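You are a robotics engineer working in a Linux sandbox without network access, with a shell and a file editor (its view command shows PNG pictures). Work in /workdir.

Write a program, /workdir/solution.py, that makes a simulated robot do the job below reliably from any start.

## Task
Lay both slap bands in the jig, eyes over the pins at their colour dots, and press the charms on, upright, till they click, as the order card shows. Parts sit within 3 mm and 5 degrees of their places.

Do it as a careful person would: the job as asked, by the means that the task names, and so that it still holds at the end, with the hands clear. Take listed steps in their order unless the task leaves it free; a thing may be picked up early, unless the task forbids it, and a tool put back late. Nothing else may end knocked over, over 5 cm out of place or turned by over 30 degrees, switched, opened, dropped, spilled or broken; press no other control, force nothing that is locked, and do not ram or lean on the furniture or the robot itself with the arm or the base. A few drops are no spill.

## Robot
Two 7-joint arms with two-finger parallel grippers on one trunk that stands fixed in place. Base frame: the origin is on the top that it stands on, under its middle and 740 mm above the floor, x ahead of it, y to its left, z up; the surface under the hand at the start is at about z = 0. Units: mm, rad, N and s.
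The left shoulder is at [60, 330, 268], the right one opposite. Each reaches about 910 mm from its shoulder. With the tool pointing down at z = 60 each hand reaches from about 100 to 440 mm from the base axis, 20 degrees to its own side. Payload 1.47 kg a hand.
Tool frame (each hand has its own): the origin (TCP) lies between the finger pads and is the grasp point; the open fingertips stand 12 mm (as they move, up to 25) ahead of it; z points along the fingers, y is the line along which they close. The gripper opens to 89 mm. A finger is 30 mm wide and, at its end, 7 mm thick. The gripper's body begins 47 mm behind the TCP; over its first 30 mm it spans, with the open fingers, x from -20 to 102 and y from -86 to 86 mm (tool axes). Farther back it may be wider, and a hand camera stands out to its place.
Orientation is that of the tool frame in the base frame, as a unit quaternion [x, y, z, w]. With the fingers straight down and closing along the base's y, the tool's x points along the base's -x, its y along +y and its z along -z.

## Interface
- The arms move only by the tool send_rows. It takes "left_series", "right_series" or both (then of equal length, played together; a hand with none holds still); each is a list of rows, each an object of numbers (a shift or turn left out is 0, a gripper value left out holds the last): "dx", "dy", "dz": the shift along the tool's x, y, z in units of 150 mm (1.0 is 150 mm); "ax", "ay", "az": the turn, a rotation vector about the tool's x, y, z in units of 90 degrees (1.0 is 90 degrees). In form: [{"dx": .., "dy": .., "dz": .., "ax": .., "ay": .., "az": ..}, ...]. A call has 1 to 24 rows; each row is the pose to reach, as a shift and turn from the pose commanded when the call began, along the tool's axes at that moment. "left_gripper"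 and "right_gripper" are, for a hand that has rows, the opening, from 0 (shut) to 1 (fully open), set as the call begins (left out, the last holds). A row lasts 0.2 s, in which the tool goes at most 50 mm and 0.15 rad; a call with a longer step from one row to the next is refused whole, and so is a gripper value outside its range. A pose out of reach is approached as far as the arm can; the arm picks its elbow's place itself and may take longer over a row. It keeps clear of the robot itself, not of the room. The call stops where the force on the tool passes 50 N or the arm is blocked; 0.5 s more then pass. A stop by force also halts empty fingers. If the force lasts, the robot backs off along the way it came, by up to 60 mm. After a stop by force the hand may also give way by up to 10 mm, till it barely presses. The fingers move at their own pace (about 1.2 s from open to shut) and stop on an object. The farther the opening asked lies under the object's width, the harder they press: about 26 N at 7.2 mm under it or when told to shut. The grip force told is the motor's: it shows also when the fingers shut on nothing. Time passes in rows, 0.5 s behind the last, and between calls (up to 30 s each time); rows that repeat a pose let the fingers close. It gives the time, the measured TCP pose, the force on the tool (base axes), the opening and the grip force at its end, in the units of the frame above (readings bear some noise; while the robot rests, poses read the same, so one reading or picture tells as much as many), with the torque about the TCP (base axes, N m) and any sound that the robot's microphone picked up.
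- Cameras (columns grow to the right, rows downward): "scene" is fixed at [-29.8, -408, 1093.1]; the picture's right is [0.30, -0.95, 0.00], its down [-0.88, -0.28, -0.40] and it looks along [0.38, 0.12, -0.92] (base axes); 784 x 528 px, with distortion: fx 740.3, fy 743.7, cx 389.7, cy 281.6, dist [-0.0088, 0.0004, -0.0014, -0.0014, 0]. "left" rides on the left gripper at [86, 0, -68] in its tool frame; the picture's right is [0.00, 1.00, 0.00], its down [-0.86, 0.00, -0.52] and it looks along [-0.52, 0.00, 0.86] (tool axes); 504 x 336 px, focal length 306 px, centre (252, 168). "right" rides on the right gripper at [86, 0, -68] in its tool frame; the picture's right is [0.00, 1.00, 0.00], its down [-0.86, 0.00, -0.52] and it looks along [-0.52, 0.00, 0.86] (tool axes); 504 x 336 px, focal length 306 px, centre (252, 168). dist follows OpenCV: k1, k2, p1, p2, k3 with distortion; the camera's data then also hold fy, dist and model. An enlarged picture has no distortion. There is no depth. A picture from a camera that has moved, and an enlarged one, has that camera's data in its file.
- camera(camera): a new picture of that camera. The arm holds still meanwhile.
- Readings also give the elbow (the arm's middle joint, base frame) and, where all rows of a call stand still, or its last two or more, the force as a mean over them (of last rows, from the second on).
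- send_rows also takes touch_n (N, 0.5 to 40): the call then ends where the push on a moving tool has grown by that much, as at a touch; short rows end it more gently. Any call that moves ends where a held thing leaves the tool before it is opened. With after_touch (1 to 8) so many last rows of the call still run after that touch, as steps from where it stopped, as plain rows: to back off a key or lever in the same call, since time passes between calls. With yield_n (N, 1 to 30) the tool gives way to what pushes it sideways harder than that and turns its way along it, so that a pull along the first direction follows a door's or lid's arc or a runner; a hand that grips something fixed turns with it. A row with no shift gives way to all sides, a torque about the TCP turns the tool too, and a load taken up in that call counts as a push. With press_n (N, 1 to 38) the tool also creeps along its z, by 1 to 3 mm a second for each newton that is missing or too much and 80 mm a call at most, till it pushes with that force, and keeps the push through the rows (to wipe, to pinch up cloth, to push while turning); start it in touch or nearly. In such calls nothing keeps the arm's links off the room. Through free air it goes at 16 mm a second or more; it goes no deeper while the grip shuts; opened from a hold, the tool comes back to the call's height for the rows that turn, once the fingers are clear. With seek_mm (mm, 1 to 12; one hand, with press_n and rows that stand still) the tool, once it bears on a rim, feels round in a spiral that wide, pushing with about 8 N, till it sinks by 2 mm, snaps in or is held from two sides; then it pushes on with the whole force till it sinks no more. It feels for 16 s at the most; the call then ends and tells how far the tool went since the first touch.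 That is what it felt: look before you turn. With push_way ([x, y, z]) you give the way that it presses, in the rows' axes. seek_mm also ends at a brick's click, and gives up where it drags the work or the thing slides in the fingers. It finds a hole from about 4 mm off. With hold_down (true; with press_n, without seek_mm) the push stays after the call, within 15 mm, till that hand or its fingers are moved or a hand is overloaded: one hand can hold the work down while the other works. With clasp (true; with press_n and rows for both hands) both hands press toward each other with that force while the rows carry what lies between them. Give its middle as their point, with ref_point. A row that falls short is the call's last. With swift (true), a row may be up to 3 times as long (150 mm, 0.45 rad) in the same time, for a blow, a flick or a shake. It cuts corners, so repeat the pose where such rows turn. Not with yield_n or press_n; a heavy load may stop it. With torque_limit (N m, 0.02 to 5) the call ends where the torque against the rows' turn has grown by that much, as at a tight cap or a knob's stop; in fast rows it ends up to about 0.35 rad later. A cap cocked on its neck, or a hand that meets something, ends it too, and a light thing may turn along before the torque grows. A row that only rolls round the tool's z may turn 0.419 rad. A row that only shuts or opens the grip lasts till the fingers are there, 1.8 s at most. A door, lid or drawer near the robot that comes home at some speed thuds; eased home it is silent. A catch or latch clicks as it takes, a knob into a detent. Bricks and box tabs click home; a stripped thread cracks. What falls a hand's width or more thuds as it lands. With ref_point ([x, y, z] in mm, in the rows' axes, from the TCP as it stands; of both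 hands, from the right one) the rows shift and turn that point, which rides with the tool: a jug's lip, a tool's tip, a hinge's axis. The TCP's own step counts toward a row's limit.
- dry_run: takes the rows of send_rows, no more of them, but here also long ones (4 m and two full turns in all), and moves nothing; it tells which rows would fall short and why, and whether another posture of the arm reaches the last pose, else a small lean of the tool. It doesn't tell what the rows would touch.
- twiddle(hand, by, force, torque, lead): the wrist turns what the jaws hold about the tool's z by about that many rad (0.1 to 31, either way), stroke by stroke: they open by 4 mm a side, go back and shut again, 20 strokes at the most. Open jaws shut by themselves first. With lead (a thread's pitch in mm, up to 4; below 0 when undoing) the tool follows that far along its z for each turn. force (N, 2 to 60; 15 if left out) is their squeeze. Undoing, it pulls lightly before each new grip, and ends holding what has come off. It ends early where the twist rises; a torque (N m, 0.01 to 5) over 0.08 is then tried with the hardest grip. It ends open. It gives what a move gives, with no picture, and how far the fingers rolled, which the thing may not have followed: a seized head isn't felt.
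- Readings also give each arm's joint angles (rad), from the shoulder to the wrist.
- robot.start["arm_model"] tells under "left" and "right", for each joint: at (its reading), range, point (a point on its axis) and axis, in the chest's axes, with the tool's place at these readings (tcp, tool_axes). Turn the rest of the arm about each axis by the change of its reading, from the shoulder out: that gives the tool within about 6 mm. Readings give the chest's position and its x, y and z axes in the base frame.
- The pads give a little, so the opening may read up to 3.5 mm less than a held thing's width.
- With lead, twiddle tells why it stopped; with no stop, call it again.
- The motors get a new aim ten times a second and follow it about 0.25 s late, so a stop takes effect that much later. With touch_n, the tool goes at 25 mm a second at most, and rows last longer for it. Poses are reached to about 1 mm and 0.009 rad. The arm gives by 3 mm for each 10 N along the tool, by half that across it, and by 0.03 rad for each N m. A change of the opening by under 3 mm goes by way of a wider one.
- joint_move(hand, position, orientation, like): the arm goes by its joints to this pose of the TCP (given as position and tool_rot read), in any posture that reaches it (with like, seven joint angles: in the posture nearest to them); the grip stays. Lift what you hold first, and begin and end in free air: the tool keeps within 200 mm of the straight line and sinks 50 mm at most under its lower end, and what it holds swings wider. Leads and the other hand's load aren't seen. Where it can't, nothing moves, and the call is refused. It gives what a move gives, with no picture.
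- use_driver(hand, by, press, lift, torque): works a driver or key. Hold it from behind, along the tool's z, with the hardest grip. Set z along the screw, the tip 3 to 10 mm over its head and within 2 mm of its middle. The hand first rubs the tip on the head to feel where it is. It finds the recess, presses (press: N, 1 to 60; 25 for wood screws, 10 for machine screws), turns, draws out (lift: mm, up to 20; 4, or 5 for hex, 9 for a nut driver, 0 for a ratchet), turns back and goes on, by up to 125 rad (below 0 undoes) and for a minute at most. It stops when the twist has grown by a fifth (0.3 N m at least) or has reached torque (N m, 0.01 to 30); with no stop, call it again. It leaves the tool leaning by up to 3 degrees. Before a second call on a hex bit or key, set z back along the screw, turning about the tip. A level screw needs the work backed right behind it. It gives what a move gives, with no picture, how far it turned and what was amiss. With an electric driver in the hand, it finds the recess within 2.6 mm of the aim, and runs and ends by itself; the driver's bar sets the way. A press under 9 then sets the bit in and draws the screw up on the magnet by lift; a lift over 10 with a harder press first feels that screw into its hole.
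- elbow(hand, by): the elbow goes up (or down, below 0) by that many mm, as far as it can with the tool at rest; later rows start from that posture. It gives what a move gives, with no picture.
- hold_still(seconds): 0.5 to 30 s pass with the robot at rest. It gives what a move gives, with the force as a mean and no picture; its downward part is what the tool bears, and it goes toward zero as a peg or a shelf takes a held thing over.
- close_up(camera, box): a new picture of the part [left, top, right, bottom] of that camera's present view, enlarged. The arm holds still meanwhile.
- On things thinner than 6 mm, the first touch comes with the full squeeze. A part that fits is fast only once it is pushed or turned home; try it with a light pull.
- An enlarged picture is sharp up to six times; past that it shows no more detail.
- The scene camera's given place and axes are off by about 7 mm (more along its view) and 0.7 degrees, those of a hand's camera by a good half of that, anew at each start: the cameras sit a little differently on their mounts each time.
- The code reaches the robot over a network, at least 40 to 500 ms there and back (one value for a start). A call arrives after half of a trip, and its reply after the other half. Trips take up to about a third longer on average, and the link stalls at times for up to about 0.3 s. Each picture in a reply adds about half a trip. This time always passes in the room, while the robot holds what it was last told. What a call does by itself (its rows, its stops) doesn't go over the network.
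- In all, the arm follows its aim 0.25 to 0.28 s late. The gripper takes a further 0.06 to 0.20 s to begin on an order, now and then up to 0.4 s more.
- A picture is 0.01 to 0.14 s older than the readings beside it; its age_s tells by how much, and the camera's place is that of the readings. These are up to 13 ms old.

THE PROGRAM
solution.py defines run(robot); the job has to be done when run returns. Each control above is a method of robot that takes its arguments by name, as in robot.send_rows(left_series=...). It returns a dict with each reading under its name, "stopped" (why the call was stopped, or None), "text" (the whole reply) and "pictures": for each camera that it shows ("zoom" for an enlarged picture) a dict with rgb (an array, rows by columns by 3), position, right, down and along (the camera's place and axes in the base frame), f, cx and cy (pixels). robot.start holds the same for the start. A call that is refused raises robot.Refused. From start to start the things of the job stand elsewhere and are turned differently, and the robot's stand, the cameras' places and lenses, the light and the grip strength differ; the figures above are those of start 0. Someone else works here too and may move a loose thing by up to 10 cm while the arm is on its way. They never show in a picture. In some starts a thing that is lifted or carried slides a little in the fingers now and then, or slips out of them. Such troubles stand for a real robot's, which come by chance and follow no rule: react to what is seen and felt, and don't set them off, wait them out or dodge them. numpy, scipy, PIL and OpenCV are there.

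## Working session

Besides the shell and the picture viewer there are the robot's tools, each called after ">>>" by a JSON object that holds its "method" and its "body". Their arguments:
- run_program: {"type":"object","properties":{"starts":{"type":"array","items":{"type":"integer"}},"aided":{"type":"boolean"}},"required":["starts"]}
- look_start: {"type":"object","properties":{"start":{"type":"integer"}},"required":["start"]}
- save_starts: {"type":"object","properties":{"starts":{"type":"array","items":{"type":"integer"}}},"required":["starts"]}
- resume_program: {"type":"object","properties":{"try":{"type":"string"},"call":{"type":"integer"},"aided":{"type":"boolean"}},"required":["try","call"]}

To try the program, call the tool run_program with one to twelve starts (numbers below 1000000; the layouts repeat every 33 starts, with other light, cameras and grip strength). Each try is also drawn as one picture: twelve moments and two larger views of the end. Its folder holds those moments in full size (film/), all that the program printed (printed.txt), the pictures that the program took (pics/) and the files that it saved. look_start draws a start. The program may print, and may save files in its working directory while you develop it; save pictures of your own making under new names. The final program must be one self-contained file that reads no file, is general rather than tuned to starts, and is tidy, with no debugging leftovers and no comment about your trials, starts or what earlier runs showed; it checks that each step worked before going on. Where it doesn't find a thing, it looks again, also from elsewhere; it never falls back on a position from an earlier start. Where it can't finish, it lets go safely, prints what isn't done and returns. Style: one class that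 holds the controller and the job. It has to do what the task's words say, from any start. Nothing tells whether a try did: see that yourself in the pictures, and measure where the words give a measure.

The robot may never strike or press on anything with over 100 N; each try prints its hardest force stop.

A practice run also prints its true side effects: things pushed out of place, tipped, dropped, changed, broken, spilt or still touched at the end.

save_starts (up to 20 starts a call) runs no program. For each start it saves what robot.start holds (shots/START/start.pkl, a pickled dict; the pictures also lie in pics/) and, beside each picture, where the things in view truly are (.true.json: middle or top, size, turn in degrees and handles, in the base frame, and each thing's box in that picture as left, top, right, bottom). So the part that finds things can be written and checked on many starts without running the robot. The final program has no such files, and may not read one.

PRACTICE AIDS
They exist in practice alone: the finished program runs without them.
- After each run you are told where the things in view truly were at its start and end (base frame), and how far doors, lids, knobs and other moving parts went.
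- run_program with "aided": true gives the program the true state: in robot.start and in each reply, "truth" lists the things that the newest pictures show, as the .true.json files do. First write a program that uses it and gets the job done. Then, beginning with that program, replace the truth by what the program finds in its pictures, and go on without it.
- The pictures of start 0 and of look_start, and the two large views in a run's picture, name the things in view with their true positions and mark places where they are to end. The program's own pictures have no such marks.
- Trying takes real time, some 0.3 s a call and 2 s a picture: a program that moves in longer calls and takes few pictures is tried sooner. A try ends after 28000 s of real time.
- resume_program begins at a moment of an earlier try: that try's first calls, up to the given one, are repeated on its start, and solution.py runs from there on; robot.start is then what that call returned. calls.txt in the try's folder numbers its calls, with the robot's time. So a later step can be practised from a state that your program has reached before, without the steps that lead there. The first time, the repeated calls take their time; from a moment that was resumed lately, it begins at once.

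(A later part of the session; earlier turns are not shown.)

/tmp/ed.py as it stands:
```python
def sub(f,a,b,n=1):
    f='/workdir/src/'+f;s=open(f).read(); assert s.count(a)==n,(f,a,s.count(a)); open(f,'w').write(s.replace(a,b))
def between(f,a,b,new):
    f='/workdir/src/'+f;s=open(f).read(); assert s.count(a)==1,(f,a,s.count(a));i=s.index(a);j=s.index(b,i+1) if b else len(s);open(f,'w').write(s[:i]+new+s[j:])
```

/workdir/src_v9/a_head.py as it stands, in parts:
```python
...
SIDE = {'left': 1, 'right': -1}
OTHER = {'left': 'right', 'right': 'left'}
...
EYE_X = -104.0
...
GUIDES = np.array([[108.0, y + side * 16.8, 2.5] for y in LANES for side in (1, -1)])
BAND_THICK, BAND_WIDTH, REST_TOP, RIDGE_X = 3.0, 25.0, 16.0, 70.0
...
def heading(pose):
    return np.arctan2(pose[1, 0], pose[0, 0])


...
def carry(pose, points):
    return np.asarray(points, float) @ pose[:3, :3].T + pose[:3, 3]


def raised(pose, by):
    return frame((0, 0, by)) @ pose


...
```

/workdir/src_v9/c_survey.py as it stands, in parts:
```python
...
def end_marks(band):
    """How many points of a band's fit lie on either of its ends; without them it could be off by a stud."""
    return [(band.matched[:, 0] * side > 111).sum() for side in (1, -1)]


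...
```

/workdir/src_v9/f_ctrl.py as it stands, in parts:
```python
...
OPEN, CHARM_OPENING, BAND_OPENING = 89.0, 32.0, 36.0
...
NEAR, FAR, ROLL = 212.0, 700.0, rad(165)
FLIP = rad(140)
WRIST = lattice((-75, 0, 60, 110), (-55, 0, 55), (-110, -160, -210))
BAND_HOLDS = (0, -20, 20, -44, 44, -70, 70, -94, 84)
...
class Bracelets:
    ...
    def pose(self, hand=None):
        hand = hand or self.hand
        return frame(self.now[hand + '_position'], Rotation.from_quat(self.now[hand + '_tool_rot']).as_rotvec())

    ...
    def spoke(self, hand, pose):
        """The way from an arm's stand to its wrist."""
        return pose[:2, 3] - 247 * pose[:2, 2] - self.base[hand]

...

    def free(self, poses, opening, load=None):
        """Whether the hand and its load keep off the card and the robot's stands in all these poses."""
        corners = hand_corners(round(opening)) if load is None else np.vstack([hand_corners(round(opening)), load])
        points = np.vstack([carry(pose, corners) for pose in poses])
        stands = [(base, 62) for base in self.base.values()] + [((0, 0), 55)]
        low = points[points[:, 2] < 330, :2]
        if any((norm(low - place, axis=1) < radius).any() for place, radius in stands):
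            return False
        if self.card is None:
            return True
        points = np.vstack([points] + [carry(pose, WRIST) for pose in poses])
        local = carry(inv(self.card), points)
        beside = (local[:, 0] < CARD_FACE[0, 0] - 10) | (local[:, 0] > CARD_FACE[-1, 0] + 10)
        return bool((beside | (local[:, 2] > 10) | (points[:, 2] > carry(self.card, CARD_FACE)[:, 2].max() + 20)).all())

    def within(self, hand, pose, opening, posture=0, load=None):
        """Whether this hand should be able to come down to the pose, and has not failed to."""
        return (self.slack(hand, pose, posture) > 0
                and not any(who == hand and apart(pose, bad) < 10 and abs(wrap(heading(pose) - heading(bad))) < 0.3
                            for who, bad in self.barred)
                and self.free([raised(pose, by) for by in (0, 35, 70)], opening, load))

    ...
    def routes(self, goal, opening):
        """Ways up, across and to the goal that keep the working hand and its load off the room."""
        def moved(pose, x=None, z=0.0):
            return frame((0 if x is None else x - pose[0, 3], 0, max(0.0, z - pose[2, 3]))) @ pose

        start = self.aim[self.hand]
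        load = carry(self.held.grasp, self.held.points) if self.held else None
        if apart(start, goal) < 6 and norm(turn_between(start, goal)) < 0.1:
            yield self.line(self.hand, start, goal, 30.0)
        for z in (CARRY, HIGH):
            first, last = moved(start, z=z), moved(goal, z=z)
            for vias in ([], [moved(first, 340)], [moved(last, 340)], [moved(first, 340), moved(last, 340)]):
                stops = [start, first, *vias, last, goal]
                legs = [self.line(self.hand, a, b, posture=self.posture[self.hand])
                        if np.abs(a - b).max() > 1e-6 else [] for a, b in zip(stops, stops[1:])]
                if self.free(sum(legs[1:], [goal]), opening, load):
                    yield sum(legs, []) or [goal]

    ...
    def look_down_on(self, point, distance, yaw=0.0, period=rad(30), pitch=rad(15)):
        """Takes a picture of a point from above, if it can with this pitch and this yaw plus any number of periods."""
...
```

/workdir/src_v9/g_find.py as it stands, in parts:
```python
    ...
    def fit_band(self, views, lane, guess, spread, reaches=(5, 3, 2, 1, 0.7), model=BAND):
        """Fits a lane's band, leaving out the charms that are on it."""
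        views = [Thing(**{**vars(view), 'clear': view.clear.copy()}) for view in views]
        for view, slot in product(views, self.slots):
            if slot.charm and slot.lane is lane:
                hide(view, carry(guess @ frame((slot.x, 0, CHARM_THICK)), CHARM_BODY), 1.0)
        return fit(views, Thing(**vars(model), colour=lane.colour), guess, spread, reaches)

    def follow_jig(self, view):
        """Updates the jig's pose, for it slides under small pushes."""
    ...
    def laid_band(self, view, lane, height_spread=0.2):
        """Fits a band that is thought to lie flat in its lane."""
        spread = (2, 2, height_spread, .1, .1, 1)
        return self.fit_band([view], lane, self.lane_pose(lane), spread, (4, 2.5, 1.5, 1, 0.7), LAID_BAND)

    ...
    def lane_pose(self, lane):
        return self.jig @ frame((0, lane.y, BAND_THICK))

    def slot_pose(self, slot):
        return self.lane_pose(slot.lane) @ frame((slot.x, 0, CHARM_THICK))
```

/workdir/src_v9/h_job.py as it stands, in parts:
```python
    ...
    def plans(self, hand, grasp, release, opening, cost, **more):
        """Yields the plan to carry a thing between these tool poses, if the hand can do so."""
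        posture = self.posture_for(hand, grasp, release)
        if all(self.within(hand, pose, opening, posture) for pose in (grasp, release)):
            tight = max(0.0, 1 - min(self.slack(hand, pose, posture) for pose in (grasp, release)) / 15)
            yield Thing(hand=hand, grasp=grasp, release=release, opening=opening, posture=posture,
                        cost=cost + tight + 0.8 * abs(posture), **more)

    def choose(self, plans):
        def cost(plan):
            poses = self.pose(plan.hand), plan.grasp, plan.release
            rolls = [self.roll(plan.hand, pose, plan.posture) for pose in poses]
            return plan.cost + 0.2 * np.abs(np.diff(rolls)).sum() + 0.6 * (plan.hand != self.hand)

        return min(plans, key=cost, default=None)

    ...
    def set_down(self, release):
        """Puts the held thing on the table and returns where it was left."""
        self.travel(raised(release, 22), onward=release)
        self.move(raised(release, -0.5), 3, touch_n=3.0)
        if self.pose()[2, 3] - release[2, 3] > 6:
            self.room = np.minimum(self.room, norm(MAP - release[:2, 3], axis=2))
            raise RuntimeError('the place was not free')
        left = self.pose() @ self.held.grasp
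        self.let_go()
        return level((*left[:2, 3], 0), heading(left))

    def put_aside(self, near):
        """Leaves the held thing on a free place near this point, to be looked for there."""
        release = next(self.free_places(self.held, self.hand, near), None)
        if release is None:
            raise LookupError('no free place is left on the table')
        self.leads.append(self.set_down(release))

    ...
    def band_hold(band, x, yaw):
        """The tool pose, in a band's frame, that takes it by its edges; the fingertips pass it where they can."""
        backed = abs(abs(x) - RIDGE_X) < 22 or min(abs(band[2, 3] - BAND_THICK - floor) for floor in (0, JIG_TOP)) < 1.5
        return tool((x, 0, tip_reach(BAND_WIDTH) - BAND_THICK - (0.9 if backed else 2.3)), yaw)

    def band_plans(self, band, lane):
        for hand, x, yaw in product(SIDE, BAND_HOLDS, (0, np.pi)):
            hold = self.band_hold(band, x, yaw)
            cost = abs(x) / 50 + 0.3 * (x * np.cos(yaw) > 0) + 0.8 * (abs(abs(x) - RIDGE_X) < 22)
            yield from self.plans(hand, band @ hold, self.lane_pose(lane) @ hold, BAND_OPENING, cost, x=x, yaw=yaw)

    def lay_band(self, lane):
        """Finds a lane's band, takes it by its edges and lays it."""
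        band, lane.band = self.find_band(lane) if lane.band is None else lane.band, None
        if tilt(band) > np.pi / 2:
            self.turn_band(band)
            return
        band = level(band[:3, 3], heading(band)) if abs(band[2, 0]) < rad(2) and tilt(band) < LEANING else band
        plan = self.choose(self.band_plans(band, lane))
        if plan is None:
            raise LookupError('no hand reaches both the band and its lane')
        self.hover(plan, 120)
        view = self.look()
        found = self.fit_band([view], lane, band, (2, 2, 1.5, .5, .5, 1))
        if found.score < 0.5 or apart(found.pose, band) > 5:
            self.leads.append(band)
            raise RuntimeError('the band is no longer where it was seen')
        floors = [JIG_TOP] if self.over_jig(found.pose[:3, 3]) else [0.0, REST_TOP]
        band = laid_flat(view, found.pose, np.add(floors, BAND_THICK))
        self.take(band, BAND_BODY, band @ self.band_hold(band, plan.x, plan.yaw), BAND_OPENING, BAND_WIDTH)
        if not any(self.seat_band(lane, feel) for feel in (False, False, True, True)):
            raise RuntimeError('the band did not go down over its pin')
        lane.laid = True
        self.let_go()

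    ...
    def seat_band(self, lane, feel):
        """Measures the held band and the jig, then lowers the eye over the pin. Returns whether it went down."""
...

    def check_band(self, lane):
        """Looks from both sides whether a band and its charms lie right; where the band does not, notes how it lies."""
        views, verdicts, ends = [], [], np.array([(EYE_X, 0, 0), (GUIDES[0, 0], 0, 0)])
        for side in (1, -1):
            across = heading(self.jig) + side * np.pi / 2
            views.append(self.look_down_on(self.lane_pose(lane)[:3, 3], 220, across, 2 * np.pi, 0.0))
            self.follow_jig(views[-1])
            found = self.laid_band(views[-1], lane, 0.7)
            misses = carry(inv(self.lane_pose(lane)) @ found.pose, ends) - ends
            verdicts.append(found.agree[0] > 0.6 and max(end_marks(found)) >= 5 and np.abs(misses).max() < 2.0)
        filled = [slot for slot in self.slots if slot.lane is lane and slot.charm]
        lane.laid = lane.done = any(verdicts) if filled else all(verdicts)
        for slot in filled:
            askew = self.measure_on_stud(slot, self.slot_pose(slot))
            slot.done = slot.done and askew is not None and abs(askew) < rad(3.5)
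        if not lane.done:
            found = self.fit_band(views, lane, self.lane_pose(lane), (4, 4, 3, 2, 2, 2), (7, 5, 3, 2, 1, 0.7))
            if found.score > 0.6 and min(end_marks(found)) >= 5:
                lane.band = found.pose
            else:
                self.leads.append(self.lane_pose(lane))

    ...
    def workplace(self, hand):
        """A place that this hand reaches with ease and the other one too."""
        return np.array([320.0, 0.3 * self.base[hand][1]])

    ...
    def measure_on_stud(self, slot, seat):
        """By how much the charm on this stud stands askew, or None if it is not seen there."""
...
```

```bash
cd /workdir; cat src/b_vision.py src/d_card.py
```

```text
# ---------------------------------------------------------------- pictures

def project(view, points):
    """Pixel places and depths of points given in the base frame."""
    seen = carry(inv(view.eye), points)
    depth = np.maximum(seen[..., 2], 1.0)
    return seen[..., :2] / depth[..., None] * view.f + view.centre, depth


def ground(view, pixels, z):
    """Where the rays of these pixels meet the level z."""
    flat = (np.asarray(pixels, float) - view.centre) / view.f
    rays = np.concatenate([flat, np.ones_like(flat[..., :1])], -1) @ view.eye[:3, :3].T
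    return view.eye[:3, 3] + rays * (z - view.eye[2, 3]) / np.minimum(rays[..., 2:], -1e-3)


def at_height(view, pose, z):
    """The pose shifted along its line of sight to this height."""
    return frame(ground(view, project(view, pose[:3, 3])[0], z) - pose[:3, 3]) @ pose


def sample(image, pixels):
    pixels = np.asarray(pixels, np.float32)
    rows = pixels if pixels.ndim == 3 else pixels.reshape(1, -1, 2)
    values = cv2.remap(image, rows, None, cv2.INTER_LINEAR)
    return values.reshape(pixels.shape[:-1] + image.shape[2:])


def visible(view, pixels):
    return sample(view.clear, pixels) > 0.99


def hide(view, points, margin=2.0):
    """Leaves the convex body with these corners out of all later measurements in this view."""
    pixels, depth = project(view, points)
    rim = np.vstack([pixels + np.outer(margin * view.f / depth, way) for way in product((-1, 1), repeat=2)])
    cv2.fillConvexPoly(view.clear, cv2.convexHull(np.clip(rim, -3e4, 3e4).astype(np.int32)), 0.0)


SHADED = np.float32([1, 1, 1, 2.5])


def tint(rgb):
    """Colour coordinates in which shade counts for little (and for more, once multiplied by SHADED)."""
    rgb = np.asarray(rgb, np.float32) + 10
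    total = rgb.sum(-1, keepdims=True)
    return np.concatenate([rgb / total, 0.07 * np.log(total)], -1)


def camera_pose(picture):
    axes = Rotation.from_matrix(np.c_[picture['right'], picture['down'], picture['along']])
    return frame(picture['position'], axes.as_rotvec())


def make_view(picture, told, seat):
    """A picture made ready for measuring; seat is how its camera truly sits against the pose told for it."""
    rgb = np.asarray(picture['rgb'], np.float32)
    return Thing(rgb=rgb, tint=tint(cv2.GaussianBlur(rgb, (0, 0), 0.6)), told=told, eye=told @ seat,
                 f=picture['f'], centre=np.array([picture['cx'], picture['cy']]) - 0.5,
                 clear=np.ones(rgb.shape[:2], np.float32))


def trace(view, pose, part):
    """Points along a part's outline as this view sees it, and its directions there (object frame)."""
    points, rays = part.points, carry(pose, part.points) - view.eye[:3, 3]
    if part.convex:
        shadow = rays[:, :2] / np.maximum(-rays[:, 2:], 1.0) * 100
        points = points[cv2.convexHull(shadow.astype(np.float32), returnPoints=False)[:, 0]]
    steps = np.roll(points, -1, 0) - points
    lengths = norm(steps, axis=1) + 1e-9
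    run = np.r_[0, np.cumsum(lengths)]
    count = int(np.clip(run[-1] * view.f / norm(rays.mean(0)) / 2.5, 12, 240))
    at = (np.arange(count) + 0.5) * run[-1] / count
    index = np.searchsorted(run, at) - 1
    ways = steps[index] / lengths[index, None]
    return points[index] + ways * (at - run[index])[:, None], ways * part.sign


def find_edges(view, pose, model, reach):
    """Looks across the model's outlines, up to reach mm, for the place where its colour ends."""
    pixels, _ = project(view, carry(pose, model.body))
    pixels = pixels[visible(view, pixels)]
    colour = getattr(model, 'colour', None)
    if len(pixels) >= (3 if colour is None else 10):
        colour = np.median(sample(view.tint, pixels), 0)
    if colour is None:
        return None
    traces = [trace(view, pose, part) for part in model.parts]
    points, ways = (np.vstack(column) for column in zip(*traces))
    parts = np.repeat(np.arange(len(traces)), [len(t[0]) for t in traces])
    pixels, depth = project(view, carry(pose, points))
    along = project(view, carry(pose, points + 0.1 * ways))[0] - pixels
    normals = np.c_[-along[:, 1], along[:, 0]] / (norm(along, axis=1, keepdims=True) + 1e-9)
    scale = view.f / depth
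    span = np.maximum(reach * scale, 2.5)
    offsets = np.linspace(-1.4, 1.4, 29)
    lines = pixels[:, None] + normals[:, None] * (span[:, None] * offsets)[..., None]
    keep = visible(view, lines[:, 7:22]).all(1)
    if keep.sum() < 8:
        return None
    colours = sample(view.tint, lines[keep])
    foreign = np.minimum(norm(colours - colour, axis=2), 0.3)
    if hasattr(model, 'contrast'):
        foreign = sample(view.rgb, lines[keep]) @ model.contrast
        foreign *= 0.3 / max(np.median(np.ptp(foreign, axis=1)), 1.0)
    rise = ndimage.gaussian_filter1d(foreign, 1.3, axis=1, order=1)
    change = norm(ndimage.gaussian_filter1d(colours * SHADED, 1.3, axis=1, order=1), axis=2)
    rise = np.where(np.array([part.crease for part in model.parts])[parts[keep], None], change, rise)
    rise *= ndimage.minimum_filter1d(visible(view, lines[keep]), 5, axis=1)
    best = 4 + np.argmax((rise * (1 - 0.3 * offsets ** 2))[:, 4:-4], 1)
    before, peak, after = (rise[np.arange(len(best)), best + k] for k in (-1, 0, 1))
    between = np.clip(0.5 * (before - after) / np.minimum(before - 2 * peak + after, -1e-9), -1, 1)
    found = pixels[keep] + normals[keep] * ((offsets[best] + 0.1 * between) * span[keep])[:, None]
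    return Thing(view=view, points=points[keep], normals=normals[keep], found=found, parts=parts[keep],
                 scale=scale[keep], span=span[keep], sharp=peak > 0.004)


def fit(views, model, guess, spread, reaches=(6, 4, 2.5, 1.5, 1, 0.7), calibrate=False):
    """Fits a part's pose to its outlines in the views.

    spread tells how far the pose may lie from the guess (three shifts and three turns in the part's
    axes, the turns in degrees). With calibrate, the camera's seat on its mount is fitted too.
    The result holds the share of each outline that agrees with the pictures, and the points that do.
    """
    prior = np.r_[spread[:3], rad(spread[3:]), 0.5, [3.0, 3.0, 6.0] * calibrate, [0.01] * 3 * calibrate]
    weights = np.array([part.weight for part in model.parts])
    state = np.zeros(len(prior))

    def unpack(x):
        seat = frame(x[7:10], x[10:]) if calibrate else np.eye(4)
        return guess @ frame(x[:3], x[3:6]), seat

    def misses(x):
        pose, seat = unpack(x)
        result = []
        for e, eye in edges:
            seen = carry(inv(eye @ seat) @ pose, e.points)
            pixels = seen[:, :2] / seen[:, 2:] * e.view.f + e.view.centre
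            result.append(((pixels - e.found) * e.normals).sum(1) + x[6])
        return np.concatenate(result)

    for reach in reaches:
        pose, seat = unpack(state)
        edges = [(find_edges(Thing(**{**vars(v), 'eye': v.eye @ seat}), pose, model, reach), v.eye) for v in views]
        edges = [(e, eye) for e, eye in edges if e]
        if not edges:
            return Thing(pose=guess, seat=np.eye(4), agree=0 * weights, seen=0 * weights,
                         matched=np.empty((0, 3)), score=0.0)
        points, parts, scale, span, sharp = (np.concatenate([getattr(e, name) for e, _ in edges])
                                             for name in ('points', 'parts', 'scale', 'span', 'sharp'))
        trust = sharp * weights[parts] / (0.8 ** 2 + (0.15 * scale) ** 2)
        miss = misses(state)
        slopes = np.stack([misses(state + 1e-3 * step) - miss for step in np.diag(prior)], 1) * 1e3
        change = np.zeros(len(prior))
        for width in (0.8, 0.4, 0.25, 0.2):
            weight = trust / (1 + ((miss + slopes @ change) / (width * span)) ** 2)
            change = -np.linalg.solve(slopes.T * weight @ slopes + np.eye(len(prior)),
                                      slopes.T * weight @ miss + state / prior)
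        state = state + change * prior
    good = sharp & (np.abs(misses(state)) < 0.7 + 0.3 * scale)
    seen = np.bincount(parts, minlength=len(weights))
    agree = np.bincount(parts, good, len(weights)) / np.maximum(seen, 1)
    pose, seat = unpack(state)
    return Thing(pose=pose, seat=seat, agree=agree, seen=seen, matched=points[good],
                 score=float(np.average(agree, weights=np.minimum(seen, 12))))


# ---------------------------------------------------------------- the order card

CARD_PITCH, CARD_ROW, CARD_DISC = 48.7, 48.1, 20.6
CARD_FACE = lattice((-199, 221), (-133, 167), [0])
DISC = Thing(body=np.vstack([ring(0, 0, 0, 25, np.arange(45, 140, 15) + half) for half in (0, 180)]),
             parts=[outline(ring(0, 0, 0, CARD_DISC, np.arange(0, 360, 5)), hole=True)])
SIGN_SCALE = 0.86 * CHARM_WIDTH / 2 / CARD_DISC
FACE_STEP = 0.125
FACE = np.dstack(np.meshgrid(*[np.arange(-72, 73) * FACE_STEP] * 2) + (np.zeros((145, 145)),))
FACE_RADIUS = norm(FACE, axis=2)


def card_guesses(views, colours):
    """The places where much of both lanes' colours is seen together, the likeliest first."""
    masks = [mosaic(views, [has_hue(view, colour) for view in views], 90.0) for colour in colours]
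    density = np.prod([cv2.GaussianBlur(mask, (0, 0), 70 / MAP_STEP) + 0.003 for mask in masks], 0)
    places = []
    for _ in range(3):
        way = MAP - MAP.reshape(-1, 2)[np.argmax(density)]
        places.append(np.average(MAP, (0, 1), (sum(masks) + 1e-9) * (norm(way * (2, 1), axis=2) < 300)))
        density[norm(way, axis=2) < 400] = 0
    return places


def strip_marks(view, colour):
    """Pixels of the eye and of the seven discs on the card's strip of this colour, or None."""
    _, labels, stats, _ = cv2.connectedComponentsWithStats(has_hue(view, colour).astype(np.uint8))
    for label in 1 + np.argsort(-stats[1:, cv2.CC_STAT_AREA])[:3]:
        strip = (labels == label).astype(np.uint8)
        hull = cv2.fillConvexPoly(np.zeros_like(strip), cv2.convexHull(cv2.findNonZero(strip)), 1)
        room = cv2.GaussianBlur(ndimage.distance_transform_edt((hull > strip) & (view.clear > 0.5)), (0, 0), 1.0)
        holes = []
        for _ in range(8):
            row, column = np.unravel_index(np.argmax(room), room.shape)
            holes.append((column, row, room[row, column]))
            cv2.circle(room, (int(column), int(row)), int(1.45 * room[row, column]) + 1, 0.0, -1)
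        holes = np.array(holes)
        holes = holes[np.argsort(norm(holes[:, :2] - holes[-1, :2], axis=1))]
        steps = np.maximum(norm(np.diff(holes[:, :2], axis=0), axis=1), 1)
        discs = holes[1:, 2] / steps
        if steps.min() > 8 and 0.25 < discs.min() and discs.max() < 0.6 and 0.04 < holes[0, 2] / steps[0] < 0.22:
            return holes[:, :2]
    return None


def planar_poses(view, points, pixels):
    """The poses of a flat pattern that bring its points onto these pixels, with their misses, best first."""
    flat = (np.asarray(pixels, float) - view.centre) / view.f
    _, turns, shifts, misses = cv2.solvePnPGeneric(points, flat, np.eye(3), None, flags=cv2.SOLVEPNP_IPPE)
    return [(view.eye @ frame(shift.ravel(), turn.ravel()), float(miss[0]) * view.f)
            for turn, shift, miss in zip(turns, shifts, misses) if np.isfinite(turn).all()]


def locate_card(view, colours):
    """The card's pose and, for each lane's colour, the places of its seven discs on the card."""
    strips = [strip_marks(view, colour) for colour in colours]
    if any(strip is None for strip in strips):
        return None
    along, across = strips[0][-1] - strips[0][0], strips[0][3] - strips[1][3]
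    upper = np.sign(along[1] * across[0] - along[0] * across[1])
    rows = [lattice((np.arange(8) - 3.5) * CARD_PITCH, [side * upper * CARD_ROW], [0]) for side in (1, -1)]
    for pose, miss in planar_poses(view, np.vstack(rows), np.vstack(strips))[:1]:
        if miss < 1.2:
            return pose, [row[1:] for row in rows]
    return None


def read_design(view, guess):
    """The sign on the card's disc at about this pose, as it looks on a charm."""
    disc = fit([view], DISC, guess, (3, 3, 8, 1.5, 1.5, .001), (3, 2, 1, 1))
    if disc.score < 0.6 or disc.seen[0] < 0.8 * len(trace(view, disc.pose, DISC.parts[0])[0]):
        return None
    face = cv2.GaussianBlur(sample(view.rgb, project(view, carry(disc.pose, FACE / SIGN_SCALE))[0]), (0, 0), 0.8)
    edge = CARD_DISC * SIGN_SCALE
    paint = np.median(face[(FACE_RADIUS > 0.8 * edge) & (FACE_RADIUS < 0.88 * edge)], 0)
    differs = norm(face - paint, axis=2) * (FACE_RADIUS < 0.88 * edge)
    mask = differs > 0.5 * np.percentile(differs[FACE_RADIUS < 0.88 * edge], 92)
    ink = np.median(face[ndimage.binary_erosion(mask, iterations=2)], 0)
    fine = cv2.resize(differs.astype(np.float32), None, fx=4, fy=4, interpolation=cv2.INTER_CUBIC)
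    sign, parts = (fine > 0.5 * norm(ink - paint)).astype(np.uint8), []
    for contour in cv2.findContours(sign, cv2.RETR_LIST, cv2.CHAIN_APPROX_NONE)[0]:
        if len(contour) > 60:
            smooth = ndimage.gaussian_filter1d(contour[:, 0].astype(float), 4, axis=0, mode='wrap')[::4]
            points = ((smooth + 0.5) / 4 - 0.5) * FACE_STEP + FACE[0, 0, :2]
            parts.append(outline(np.c_[points, np.zeros(len(points))], convex=False))
    free = (ndimage.distance_transform_edt(~mask) * FACE_STEP > 0.8) & (FACE_RADIUS < 7.5)
    design = Thing(mask=mask.astype(np.float32), contrast=ink - paint, parts=parts, body=FACE[free][::37])
    design.rosette, design.middle, design.stretch = rosette(design.mask)
    inked = FACE[mask]
    design.shape = (np.vstack([part.points for part in parts]) - inked.mean(0)) / np.sqrt(inked.var(0).sum())
    folds = [n for n in range(1, 9) if mismatch(design, design, 2 * np.pi / n) < 0.1]
    design.round = len(folds) == 8
    design.folds = 2 if design.round else max(folds)
    return design


def mismatch(a, b, turn=0.0):
    """About the widest gap between the outlines of two designs, as a share of their size."""
    gaps = norm(a.shape[:, None] - carry(level((0, 0, 0), turn), b.shape), axis=2)
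    return max(np.percentile(gaps.min(axis), 97) for axis in (0, 1))


def same_colours(a, b):
    """Whether two contrasts of sign against ground agree in sense and hue."""
    hue_a, hue_b = a - a.mean(), b - b.mean()
    return a.mean() * b.mean() > 0 and hue_a @ hue_b > 0.8 * norm(hue_a) * norm(hue_b) and norm(hue_a) > 0.06 * norm(a)
```

```bash
cd /workdir; cat src/e_charm.py; cat dev/tail.py; cat dev/lib.py; cat /tmp/dbg.py
```

```text
# ---------------------------------------------------------------- charms

ROSETTE_RADII = np.arange(0.1, 3.0, 0.14)
ROSETTE_TURNS = np.arange(0, 360, 3)


def rosette(mask):
    """A shape in polar form with its slant and size taken out, and the middle and stretch that do so."""
    pixels = np.argwhere(mask > 0.5)[:, ::-1]
    middle = pixels.mean(0)
    values, axes = np.linalg.eigh(np.cov(pixels.T) + np.eye(2) / 12)
    stretch = axes * np.sqrt(values) @ axes.T
    polar = ROSETTE_RADII[:, None, None] * ring(0, 0, 0, 1, ROSETTE_TURNS)[:, :2]
    return sample(mask, middle + polar @ stretch), middle, stretch


def likeness(view, pose, design):
    """How well the picture shows this design on a charm at this pose, from 0 to 1."""
    inside = FACE_RADIUS < 8.0
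    pixels, depth = project(view, carry(pose, FACE))
    inside &= visible(view, pixels)
    if inside.sum() < 8000:
        return 0.0
    soft = cv2.GaussianBlur(design.mask, (0, 0), 1.0 + 0.8 * depth.mean() / view.f / FACE_STEP)
    shading = np.c_[np.ones(inside.sum()), FACE[inside][:, :2]]
    both = np.c_[soft[inside], sample(view.rgb, pixels)[inside]]
    both -= shading @ np.linalg.lstsq(shading, both, rcond=None)[0]
    sign, seen = both[:, 0], both[:, 1:]
    contrast = sign @ seen / (sign @ sign)
    if not same_colours(contrast, design.contrast):
        return 0.0
    return float(np.corrcoef(sign, seen @ contrast)[0, 1])


def sign_guesses(view, designs, size):
    """Rough poses of all shapes in the view that look like one of the designs; size is pixels per mm."""
    lab = cv2.cvtColor(cv2.GaussianBlur(view.rgb, (0, 0), max(0.6, 0.13 * size)) / 255, cv2.COLOR_RGB2Lab)
    channels = (lab[..., 0] * 2.55, lab[..., 1] * 2 + 110, lab[..., 2] * 2 + 100)
    finder = cv2.MSER_create(3, int(12 * size ** 2), int(140 * size ** 2), 0.5, 0.02)
    regions = [region for channel in channels
               for region in finder.detectRegions(np.clip(channel, 0, 255).astype(np.uint8))[0]]
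    spectra = np.conj(np.fft.rfft([d.rosette * ROSETTE_RADII[:, None] for d in designs]))
    areas = np.array([d.rosette.sum(1) @ ROSETTE_RADII for d in designs])
    corners = lattice((-5, 5), (-5, 5), [0])
    guesses = []
    for region in regions:
        low = region.min(0) - 1
        if np.ptp(region, axis=0).max() > 22 * size:
            continue
        mask = np.zeros(np.ptp(region, axis=0)[::-1] + 3, np.float32)
        mask[tuple((region - low).T[::-1])] = 1
        polar, middle, stretch = rosette(mask[::-1].copy())
        common = np.fft.irfft((spectra * np.fft.rfft(polar)).sum(1))
        shares = common / (areas[:, None] + polar.sum(1) @ ROSETTE_RADII - common)
        for index in np.nonzero(shares.max(1) > max(0.62, shares.max() - 0.08))[0]:
            design = designs[index]
            spokes = ((corners - FACE[0, 0])[:, :2] / FACE_STEP - design.middle) @ inv(design.stretch)
            near = np.nonzero(shares[index] > shares[index].max() - 0.05)[0]
            turns = Rotation.from_euler('z', ROSETTE_TURNS[near, None], degrees=True).as_matrix()[:, :2, :2]
            pixels = (middle + spokes @ turns.transpose(0, 2, 1) @ stretch) * (1, -1) + low + (0, len(mask) - 1)
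            flat = ground(view, pixels, CHARM_THICK)[..., :2]
            sides = np.linalg.svd(np.stack([flat[:, 2] - flat[:, 0], flat[:, 1] - flat[:, 0]], 1), compute_uv=False)
            skew = 1 - sides[:, 1] / sides[:, 0]
            choice = np.argmin(skew) if skew.min() < 0.06 else np.argmax(shares[index, near])
            guesses.append(Thing(share=shares[index].max(), design=design, pixels=pixels[choice]))
    guesses.sort(key=lambda guess: -guess.share)
    kept = []
    for guess in guesses:
        twins = [k for k in kept if k.design is guess.design and norm((k.pixels - guess.pixels).mean(0)) < 5 * size]
        if len(twins) < 2 and all(norm(k.pixels - guess.pixels, axis=1).max() > 0.8 * size for k in twins):
            kept.append(guess)
    return [(k.design, pose) for k in kept for pose, _ in planar_poses(view, corners, k.pixels) if tilt(pose) < FALLEN]


def upright(view, pose, design):
    """The turn that a fitted pose still lacks. A ring shows its top only in that its hole is not quite round."""
    if not design.round:
        return np.eye(4)
    hole = min(norm(part.points, axis=1).mean() for part in design.parts)
    polar = (hole + np.linspace(-1.1, 1.1, 45))[:, None, None] * ring(0, 0, 0, 1, ROSETTE_TURNS)
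    seen = sample(view.rgb, project(view, carry(pose, polar))[0]) @ design.contrast
    paint, ink = seen[:7].mean(0), seen[-7:].mean(0)
    printed = sample(design.mask, (polar - FACE[0, 0])[..., :2] / FACE_STEP)
    orders, seen = np.array([2, 4]), (seen - paint) / np.maximum(ink - paint, 1)
    seen, printed = np.fft.fft(seen.sum(0))[orders], np.fft.fft(printed.sum(0))[orders].real
    rough = -np.angle(seen[0] * printed[0]) / 2
    rests = -np.angle(seen * printed * np.exp(1j * orders * rough)) / orders
    return level((0, 0, 0), rough + np.average(rests, weights=(orders * printed) ** 2 + 1e-9))


def fit_charm(view, design, guess, spread):
    pose = fit([view], design, guess, spread, (1.0, 0.7, 0.5, 0.4)).pose
    return Thing(design=design, pose=pose, score=likeness(view, pose, design))


def recognise(view, designs, distance):
    """The charms of these designs in the view, which lie at about this distance, the surest first."""
    found = []
    for design, guess in sign_guesses(view, designs, view.f / distance):
        if abs(guess[2, 3] - 15) < 0.3 * distance and likeness(view, guess, design) > 0.6:
            found.append(fit_charm(view, design, guess, (30, 30, 30, 15, 15, 15)))
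    charms = []
    for charm in sorted(found, key=lambda c: 0.02 * tilt(c.pose) - c.score):
        charm.pixel = project(view, charm.pose[:3, 3])[0]
        sure = charm.score > (0.85 if tilt(charm.pose) < 2 * LEANING else 0.93)
        if sure and all(norm(charm.pixel - c.pixel) > 9 * view.f / distance for c in charms):
            charms.append(charm)
    return charms


def find_rim(view, sign):
    """Fits the charm's body round a sign at this pose, which may lie nearer or farther than it seems."""
    eye = view.eye[:3, 3]
    rims = [trace(view, sign, part) for part in RIM.parts]
    points, ways = (np.vstack([rim[k][::3] for rim in rims]) for k in (0, 1))
    weights = np.concatenate([np.full(len(rim[0][::3]), part.weight) for rim, part in zip(rims, RIM.parts)])
    ratios = np.arange(0.93, 1.13, 0.008)
    shifts = lattice(*[np.arange(-0.8, 0.9, 0.2)] * 2, [0]) @ sign[:3, :3].T
    middles = (eye + ratios[:, None, None] * (sign[:3, 3] - eye) + shifts).reshape(-1, 3)
    colours = cv2.GaussianBlur(view.tint * SHADED, (0, 0), 1.0)
    pixels, onward = (project(view, middles[:, None] + (points + step * ways) @ sign[:3, :3].T)[0]
                      for step in (0, 0.15))
    across = (onward - pixels)[..., ::-1] * (-1, 1)
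    steps = np.minimum(norm(sample(colours, pixels + across) - sample(colours, pixels - across), axis=2), 0.08)
    pose = sign.copy()
    pose[:3, 3] = middles[np.argmax(steps * visible(view, pixels + across) * visible(view, pixels - across) @ weights)]
    rim = fit([view], RIM, pose, (1, 1, 2, .001, .001, .001), (0.4, 0.35))
    return Thing(pose=rim.pose, sign=sign, agree=rim.agree)


def size_up(view, charm):
    """Measures a recognised charm. Its rim tells its distance and middle and, where the sign does not, its lean."""
    design, sign, eye = charm.design, charm.pose, view.eye[:3, 3]
    if tilt(sign) < LEANING:
        sign = fit_charm(view, design, level(sign[:3, 3], heading(sign)), (9, 9, 9, .2, .2, 60)).pose
    rim = find_rim(view, sign @ upright(view, sign, design))
    if rim.agree[0] < 0.75:
        turns = np.vstack([ring(0, 0, 0, rad(lean), np.arange(0, 360, 400 / lean)) for lean in (10, 20, 30)])
        signs = [fit_charm(view, design, rim.sign @ frame(turn=turn), (9, 9, 30, 1, 1, 9)) for turn in turns]
        rims = [find_rim(view, other.pose) for other in signs if other.score > charm.score - 0.015]
        better = [other for other in rims if other.agree[0] > rim.agree[0] + 0.2]
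        rim = max([rim] + better, key=lambda result: result.agree @ (2, 1))
    ratio = (rim.pose[:3, 3] - eye) @ rim.sign[:3, 2] / ((rim.sign[:3, 3] - eye) @ rim.sign[:3, 2])
    printed = np.diag([ratio, ratio, ratio, 1.0])
    printed[:3, 3] = carry(inv(rim.pose), eye + ratio * (rim.sign[:3, 3] - eye))
    parts = [outline(carry(printed, part.points), convex=False) for part in design.parts]
    return Thing(design=design, pose=rim.pose, printed=printed, score=charm.score,
                 model=Thing(body=carry(printed, design.body), parts=parts + RIM.parts, contrast=design.contrast))


def refit(view, charm, guess, spread, reaches=(2.5, 1.5, 1, 0.6, 0.4)):
    """Fits a measured charm anew near a pose, and tells how surely its sign is seen there."""
    found = fit([view], charm.model, guess, spread, reaches)
    found.likeness = likeness(view, found.pose @ charm.printed, charm.design)
    found.sure = max(found.likeness, found.agree[:-len(RIM.parts)].mean()) > 0.75
    return found


def markings(views, face):
    """Above 0 where the views show a sign on this face of a charm, below 0 where they show the hole underneath."""
    marks = []
    for view in views:
        way = carry(inv(face), view.eye[:3, 3])
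        pixels = project(view, carry(face, FACE))[0]
        annulus = (FACE_RADIUS > 4.5) & (FACE_RADIUS < 7.5) & visible(view, pixels)
        if way[2] > 0.3 * norm(way) and annulus.sum() > 4000:
            colours = cv2.GaussianBlur(np.log(sample(view.rgb, pixels) + 10), (0, 0), 2.0)
            colours -= np.median(colours[annulus], 0)
            marks.append(2 * np.percentile(norm(colours[annulus], axis=1), 90) + np.median(colours[FACE_RADIUS < 2]))
    return np.mean(marks) if marks else 0.0


def find_fallen(views, place):
    """The pose of a charm at about this place that stands on its edge or lies on its face, or None.

    One view tells little of its height; several also show its hole, and may disagree a little.
    """
    def merit(result):
        sunk = max(0.0, -8 - carry(result.pose, CHARM_BODY)[:, 2].min())
        return result.score - 0.05 * len(views) * abs(np.sin(2 * tilt(result.pose))) - several * sunk / 15

    several = len(views) > 1
    model = BLANK if several else Thing(body=BLANK.body, parts=BLANK.parts[:1])
    leans, fits = [(0, 0), *product([35], range(0, 360, 60)), *product([90], range(0, 180, 20))], []
    for spread, reaches, needed in ((6, (5, 3, 2, 1, 0.6), 0.5), (2, (1.5, 1, 0.6), 0.8)):
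        for lean, yaw in leans:
            drop = 4 * (several and spread > 2 and not lean)
            guess = level(place - (0, 0, drop), rad(yaw)) @ frame(turn=(0, rad(lean), 0)) @ frame(-CHARM_MIDDLE)
            fits.append(fit(views, model, guess, [spread] * 3 + [12, 12, .001], reaches, several))
        body = max(fits, key=merit)
        if body.agree[0] < needed:
            return None
        place = carry(body.pose, CHARM_MIDDLE)
    pose = fit(views, model, body.pose, (3, 3, 3, 2, 2, .001), (1.5, 1)).pose
    upper, lower = sorted((pose, pose @ frame(2 * CHARM_MIDDLE, (np.pi, 0, 0))), key=tilt)
    if tilt(upper) < FALLEN:
        return lower if markings(views, upper) < 0 else None
    return max(upper, lower, key=lambda face: markings(views, face))


# ---- development recorder ----
import pickle as _pk, sys as _sys, time as _time, traceback as _tb
def _six(T): return ' '.join(f'{v:.1f}' for v in [*T[:3,3]])+f' y{np.degrees(heading(T)):.2f} t{np.degrees(min(tilt(T),np.pi-tilt(T))):.1f}'
_SKIP=('play','move','look','run','step','_step','call','go','try_routes','<genexpr>','<listcomp>','fit','fit_band','laid_band','_wrapped','<module>','_refit')
def _who(n=2): return '/'.join([f.name for f in _tb.extract_stack()[:-1] if f.name not in _SKIP][-n:])
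class _Rec:
    def __init__(s,robot):
        s.r=robot;s.start=robot.start;s.Refused=robot.Refused;s.f=open('rec.pkl','wb');s.n=0;s.t0=_time.time();_pk.dump(('start',{},dict(robot.start)),s.f)
    def __getattr__(s,name):
        def call(**k):
            s.n+=1;st=_who()
            try: r=getattr(s.r,name)(**k)
            except s.Refused as x:
                print(f'#{s.n} {name} REFUSED {st} {x}');_pk.dump((name,k,str(x)),s.f);raise
            _pk.dump((name,k,{a:b for a,b in dict(r).items() if a!='pictures' or name=='close_up'}),s.f);s.f.flush()
            ex=[l[:260] for l in r['text'].split('\n') if l and not l.startswith(('time','left_','right_','chest','head')) and 'allow a turn' not in l]
            if name=='send_rows':
                o={a:b for a,b in k.items() if 'series' not in a}
                print(f"#{s.n} t{r['time']} {st} "+' '.join(f"{h[0].upper()}{len(k[h+'_series'])} {r[h+'_position']} F{r[h+'_wrist_force']} w{r[h+'_width']}" for h in SIDE if h+'_series' in k),{a.split('_')[-1] if 'grip' in a else a:round(b,2) for a,b in o.items()} or '',ex or '')
            elif name=='joint_move':
                print(f"#{s.n} t{r['time']} JOINT {_who(3)} {k['hand']} like{np.round(k['like'],1).tolist()} got{np.round(r[k['hand']+'_joint angles'],1).tolist()}",ex or '')
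            elif name=='dry_run':
                if 'short' in r['text']: print(f'#{s.n} dry {st}',ex)
            else: print(f"#{s.n} pic {st} {k.get('camera')} {k.get('box')}")
            return r
        return call
_fit,_size=fit,size_up
def fit(views,model,*a,**k):
    r=_fit(views,model,*a,**k);who=_who(1)
    if who not in('fit_charm','size_up','read_design','locate_band','locate_jig','measure_on_stud','find_fallen','find_rim','refit'):
        print(f"   fit {who} {'JIG' if model is JIG else 'BAND' if hasattr(model,'colour') else 'charm'} {_six(r.pose)} d{np.round(carry(inv(a[0]),r.pose[:3,3]),1)} s{r.score:.2f} {np.round(r.agree,1).tolist()}"+(f' seat {_six(r.seat)}' if k.get('calibrate') else ''))
    return r
def _idx(d): return [x is d for x in _job.designs].index(True)
def size_up(view,charm):
    r=_size(view,charm);print(f"   charm {_idx(charm.design)} {_six(r.pose)} s{r.score:.3f} k{r.printed[0,0]:.3f} {np.round(r.printed[:2,3],2)}");return r
_ff,_refit=find_fallen,refit
def find_fallen(views,place):
    r=_ff(views,place)
    if r is not None: print(f"   FALLEN {len(views)} {np.round(carry(r,CHARM_MIDDLE),1)} tilt{np.degrees(tilt(r)):.0f} facing{np.degrees(facing(r)):.0f} marks {markings(views,r):.2f} {markings(views,r@frame(2*CHARM_MIDDLE,(np.pi,0,0))):.3f}")
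    return r
def refit(view,charm,guess,*a):
    r=_refit(view,charm,guess,*a)
    if 'measure_on_stud' not in _who(1): print(f"   refit {_six(r.pose)} d{np.round(carry(inv(guess),r.pose[:3,3]),1)} s{r.score:.2f} like{r.likeness:.2f} {np.round(r.agree,1).tolist()}")
    return r
def _spy(name,show):
    old=getattr(Bracelets,name)
    def _wrapped(self,*a,**k):
        t=_time.process_time();r=old(self,*a,**k);print(f'   {name}',show(self,r,*a),f'cpu{_time.process_time()-t:.1f}');return r
    setattr(Bracelets,name,_wrapped)
_slot=lambda s,slot:[x is slot for x in s.slots].index(True)
_spy('measure_on_stud',lambda s,r,slot,seat:f'slot{_slot(s,slot)} d{_idx(slot.design)} '+('UNSEEN' if r is None else f'askew{np.degrees(r):.2f} off{np.round(carry(inv(s.slot_pose(slot)),slot.charm.pose[:3,3])[:2],1)} clicked{slot.clicked}'))
_spy('plan_charm',lambda s,r,c,slots:f"d{_idx(c.design)} {r.hand} p{r.posture} cost{r.cost:.1f} {'slot%d'%_slot(s,r.slot) if r.slot else 'RELAY'} {_six(r.grasp)} > {_six(r.release)}")
_spy('find_band',lambda s,r,lane:_six(r))
_spy('check_band',lambda s,r,lane:lane.done)
_spy('survey',lambda s,r,*a:sorted(_idx(c.design) for c in s.charms))
_oldstep=Bracelets.step
def _step(self):
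    try: return _oldstep(self)
    except (RuntimeError,LookupError) as x:
        if type(x) in (IndexError,KeyError): print("BUG",_tb.format_exc())
        raise
    except Exception:
        print('BUG',_tb.format_exc());raise
Bracelets.step=_step
def run(robot):
    global _job
    out=_sys.stdout;_sys.stdout=open('log.txt','w',buffering=1);t0=_time.time()
    try:
        _job=Bracelets(_Rec(robot));_job.run()
    except Exception:
        print(_tb.format_exc())
    print('real',round(_time.time()-t0),'sim',_job.now['time'])
    _sys.stdout=out
    L=open('log.txt').read().split('\n');print('\n'.join(l[:110] for l in L[:-3] if l.startswith(('Setback','While')))[-400:]);print('\n'.join(L[-3:]))
import sys,pickle,os,glob
sys.path.insert(0,'/workdir/dev')
src=''.join(open(f).read() for f in sorted(glob.glob('/workdir/src/[a-h]_*.py')))
exec(compile(src,'src','exec'),globals())
from mont import mont
np.set_printoptions(precision=2,suppress=True,linewidth=170)
def load(r): return pickle.load(open(f'/workdir/runs/{r}/shots.pkl','rb'))
def toolpose(read,h): return frame(read[h+'_position'],Rotation.from_quat(read[h+'_tool_rot']).as_rotvec())
def vw(s,corr=np.eye(4),fingers=True):
    v=make_view(s['pic'],corr)
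    if fingers:
        T=toolpose(s['read'],s['cam'])
        for side in (1,-1): hide(v,carry(T,finger_corners(s['read'][s['cam']+'_width'],side)),3)
    return v
def draw(v,pose=None,model=None,im=None,k=1,col=(0,255,0)):
    if im is None:
        im=(v.rgb[...,::-1]*(0.6+0.4*v.clear[...,None])).astype(np.uint8).copy()
        im=cv2.resize(im,None,fx=k,fy=k,interpolation=cv2.INTER_CUBIC)
    if model is not None:
        for p in model.parts:
            u,_=project(v,carry(pose,trace(v,pose,p)[0]))
            for x,y in (u+.5)*k:
                if 0<=x<im.shape[1] and 0<=y<im.shape[0]: im[int(y),int(x)]=col
    return im
def six(T): return np.r_[T[:3,3],np.degrees(Rotation.from_matrix(T[:3,:3]).as_rotvec())]
def rec(run,want=None):
    """list of (name,kwargs,reply); pictures dropped unless the index is wanted"""
    out=[]
    with open(f'/workdir/runs/{run}/rec.pkl','rb') as f:
        while True:
            try: e=pickle.load(f)
            except Exception: break
            if isinstance(e[2],dict) and want!='all' and len(out) and (want is None or len(out) not in want): e[2].pop('pictures',None)
            out.append(e)
    return out
def state(R,n):
    while not(isinstance(R[n][2],dict) and 'left_position' in R[n][2]): n-=1
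    return R[n][2]
def bgr(R,n,cam='zoom'): return np.asarray(R[n][2]['pictures'][cam]['rgb'])[...,::-1].copy()
_mv=make_view
def make_view(pic,a,b=None): return _mv(pic,camera_pose(pic),a) if b is None else _mv(pic,a,b)
import sys; sys.path.insert(0,'/workdir/dev')
from replay import *
def replay(run,sol,setup):
    g=load(sol); os.makedirs('/tmp/rp_'+run,exist_ok=True); os.chdir('/tmp/rp_'+run); F=Fake(run)
    class Rec(g['_Rec']):
        def __init__(s,robot): s.r=robot;s.start=robot.start;s.Refused=Refused;s.f=open('/dev/null','wb');s.n=0
    g['_Rec']=Rec; so=sys.stdout; setup(g,F)
    try: g['run'](F)
    except Done as x: print(x,file=so)
    sys.stdout=so; return g
def pack(v): return dict(rgb=v.rgb.astype(np.uint8),eye=v.eye,f=v.f,centre=v.centre,clear=v.clear.astype(np.uint8))
```

```bash
cd /tmp; cat > e1.py <<'EOF'
from ed import *
between('h_job.py','    def check_band(self, lane):','        if not lane.done:\n            found = self.fit_band(views','''    def check_band(self, lane):
        """Looks from both sides whether a band and its charms lie right; where the band does not, notes how it lies."""
        views, verdicts, ends = [], [], np.array([(EYE_X, 0, 0), (GUIDES[0, 0], 0, 0)])
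        filled = [slot for slot in self.slots if slot.lane is lane and slot.charm]
        for side in (1, -1):
            across = heading(self.jig) + side * np.pi / 2
            views.append(self.look_down_on(self.lane_pose(lane)[:3, 3], 220, across, 2 * np.pi, 0.0))
            self.follow_jig(views[-1])
            found = self.laid_band(views[-1], lane, 0.7)
            misses = np.abs(carry(inv(self.lane_pose(lane)) @ found.pose, ends) - ends)
            verdicts.append(found.agree[0] > 0.6 and max(end_marks(found)) >= 5
                            and (misses < (2.0, 2.0, 3.5 if filled else 2.2)).all())
        turns = [self.measure_on_stud(slot, self.slot_pose(slot)) for slot in filled]
        for slot, askew in zip(filled, turns):
            slot.done = slot.done and askew is not None and abs(askew) < rad(3.5)
        lane.laid = lane.done = all(verdicts) or bool(filled) and (any(verdicts) or None not in turns)
''')
sub('h_job.py','''    def band_plans(self, band, lane):
        for hand, x, yaw in product(SIDE, BAND_HOLDS, (0, np.pi)):
            hold = self.band_hold(band, x, yaw)
            cost = abs(x) / 50 + 0.3 * (x * np.cos(yaw) > 0) + 0.8 * (abs(abs(x) - RIDGE_X) < 22)
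            yield from self.plans(hand, band @ hold, self.lane_pose(lane) @ hold, BAND_OPENING, cost, x=x, yaw=yaw)

    def lay_band(self, lane):
        """Finds a lane's band, takes it by its edges and lays it."""
''','''    def band_plans(self, band, goal):
        for hand, x, yaw in product(SIDE, BAND_HOLDS, (0, np.pi)):
            hold = self.band_hold(band, x, yaw)
            cost = abs(x) / 50 + 0.3 * (x * np.cos(yaw) > 0) + 0.8 * (abs(abs(x) - RIDGE_X) < 22)
            yield from self.plans(hand, band @ hold, goal @ hold, BAND_OPENING, cost, x=x, yaw=yaw)

    def lay_band(self, lane):
        """Finds a lane's band, takes it by its edges and lays it, or else brings it to a handier place."""
''')
sub('h_job.py','''        plan = self.choose(self.band_plans(band, lane))
        if plan is None:
            raise LookupError('no hand reaches both the band and its lane')
''','''        direct = self.choose(self.band_plans(band, self.lane_pose(lane)))
        plan = direct or self.choose(self.band_plans(band, band))
        if plan is None:
            raise LookupError('no hand reaches the band')
''')
sub('h_job.py','''        if not any(self.seat_band(lane, feel) for feel in (False, False, True, True)):
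''','''        if not direct:
            setter = min(SIDE, key=lambda hand: norm(self.spoke(hand, self.lane_pose(lane))))
            self.put_aside(self.workplace(setter))
            return
        if not any(self.seat_band(lane, feel) for feel in (False, False, True, True)):
''')
sub('h_job.py','if self.pose()[2, 3] - release[2, 3] > 6:','if self.pose()[2, 3] - release[2, 3] > 8.5:')
sub('f_ctrl.py','''    def free(self, poses, opening, load=None):
        """Whether the hand and its load keep off the card and the robot's stands in all these poses."""
''','''    def free(self, hand, poses, opening, load=None):
        """Whether a hand and its load keep off the card, the stands and the other shoulder in all these poses."""
''')
sub('f_ctrl.py','''        if any((norm(low - place, axis=1) < radius).any() for place, radius in stands):
            return False
''','''        if (any((norm(low - place, axis=1) < radius).any() for place, radius in stands)
                or (norm(points - (*self.base[OTHER[hand]], SHOULDER), axis=1) < 145).any()):
            return False
''')
sub('f_ctrl.py','self.free([raised(pose, by) for by in (0, 35, 70)], opening, load)','self.free(hand, [raised(pose, by) for by in (0, 35, 70)], opening, load)')
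sub('f_ctrl.py','if self.free(sum(legs[1:], [goal]), opening, load):','if self.free(self.hand, sum(legs[1:], [goal]), opening, load):')
sub('f_ctrl.py','FLIP = rad(140)\n','FLIP, SHOULDER = rad(140), 268.0\n')
EOF
python3 e1.py; cd /workdir; grep -n "self.free(" src/*.py; grep -n "bump\|ended early" runs/030_start214/log.txt | head; cat /tmp/undef.py | head -20
```

```text
src/f_ctrl.py:117:                and self.free(hand, [raised(pose, by) for by in (0, 35, 70)], opening, load))
src/f_ctrl.py:157:                if self.free(self.hand, sum(legs[1:], [goal]), opening, load):
597:Setback: the move ended early: stopped in row 5 (left hand): the arm was blocked (hand on the other arm); the commanded pose is now the measured one
import ast,sys,builtins,re
s=open('/workdir/solution.py').read().split('# ---- development')[0];t=ast.parse(s)
names={n.id for n in ast.walk(t) if isinstance(n,ast.Name) and isinstance(n.ctx,ast.Load)}
defs={n.id for n in ast.walk(t) if isinstance(n,ast.Name) and not isinstance(n.ctx,ast.Load)}|{n.name for n in ast.walk(t) if isinstance(n,(ast.FunctionDef,ast.ClassDef,ast.ExceptHandler))}|{n.arg for n in ast.walk(t) if isinstance(n,ast.arg)}|{(a.asname or a.name) for n in ast.walk(t) if isinstance(n,(ast.Import,ast.ImportFrom)) for a in n.names}
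print('undefined',names-defs-set(dir(builtins)))
attrs={n.attr for n in ast.walk(t) if isinstance(n,ast.Attribute)}
print('unused',defs-names-attrs)
m={n.name for c in t.body if isinstance(c,ast.ClassDef) for n in c.body if isinstance(n,ast.FunctionDef)}|{n.attr for n in ast.walk(t) if isinstance(n,ast.Attribute) and isinstance(n.ctx,ast.Store)}
print('self?',{n.attr for n in ast.walk(t) if isinstance(n,ast.Attribute) and isinstance(n.value,ast.Name) and n.value.id=='self'}-m)
print('long',[(i+1,len(l)) for i,l in enumerate(s.split('\n')) if len(l)>120])
```

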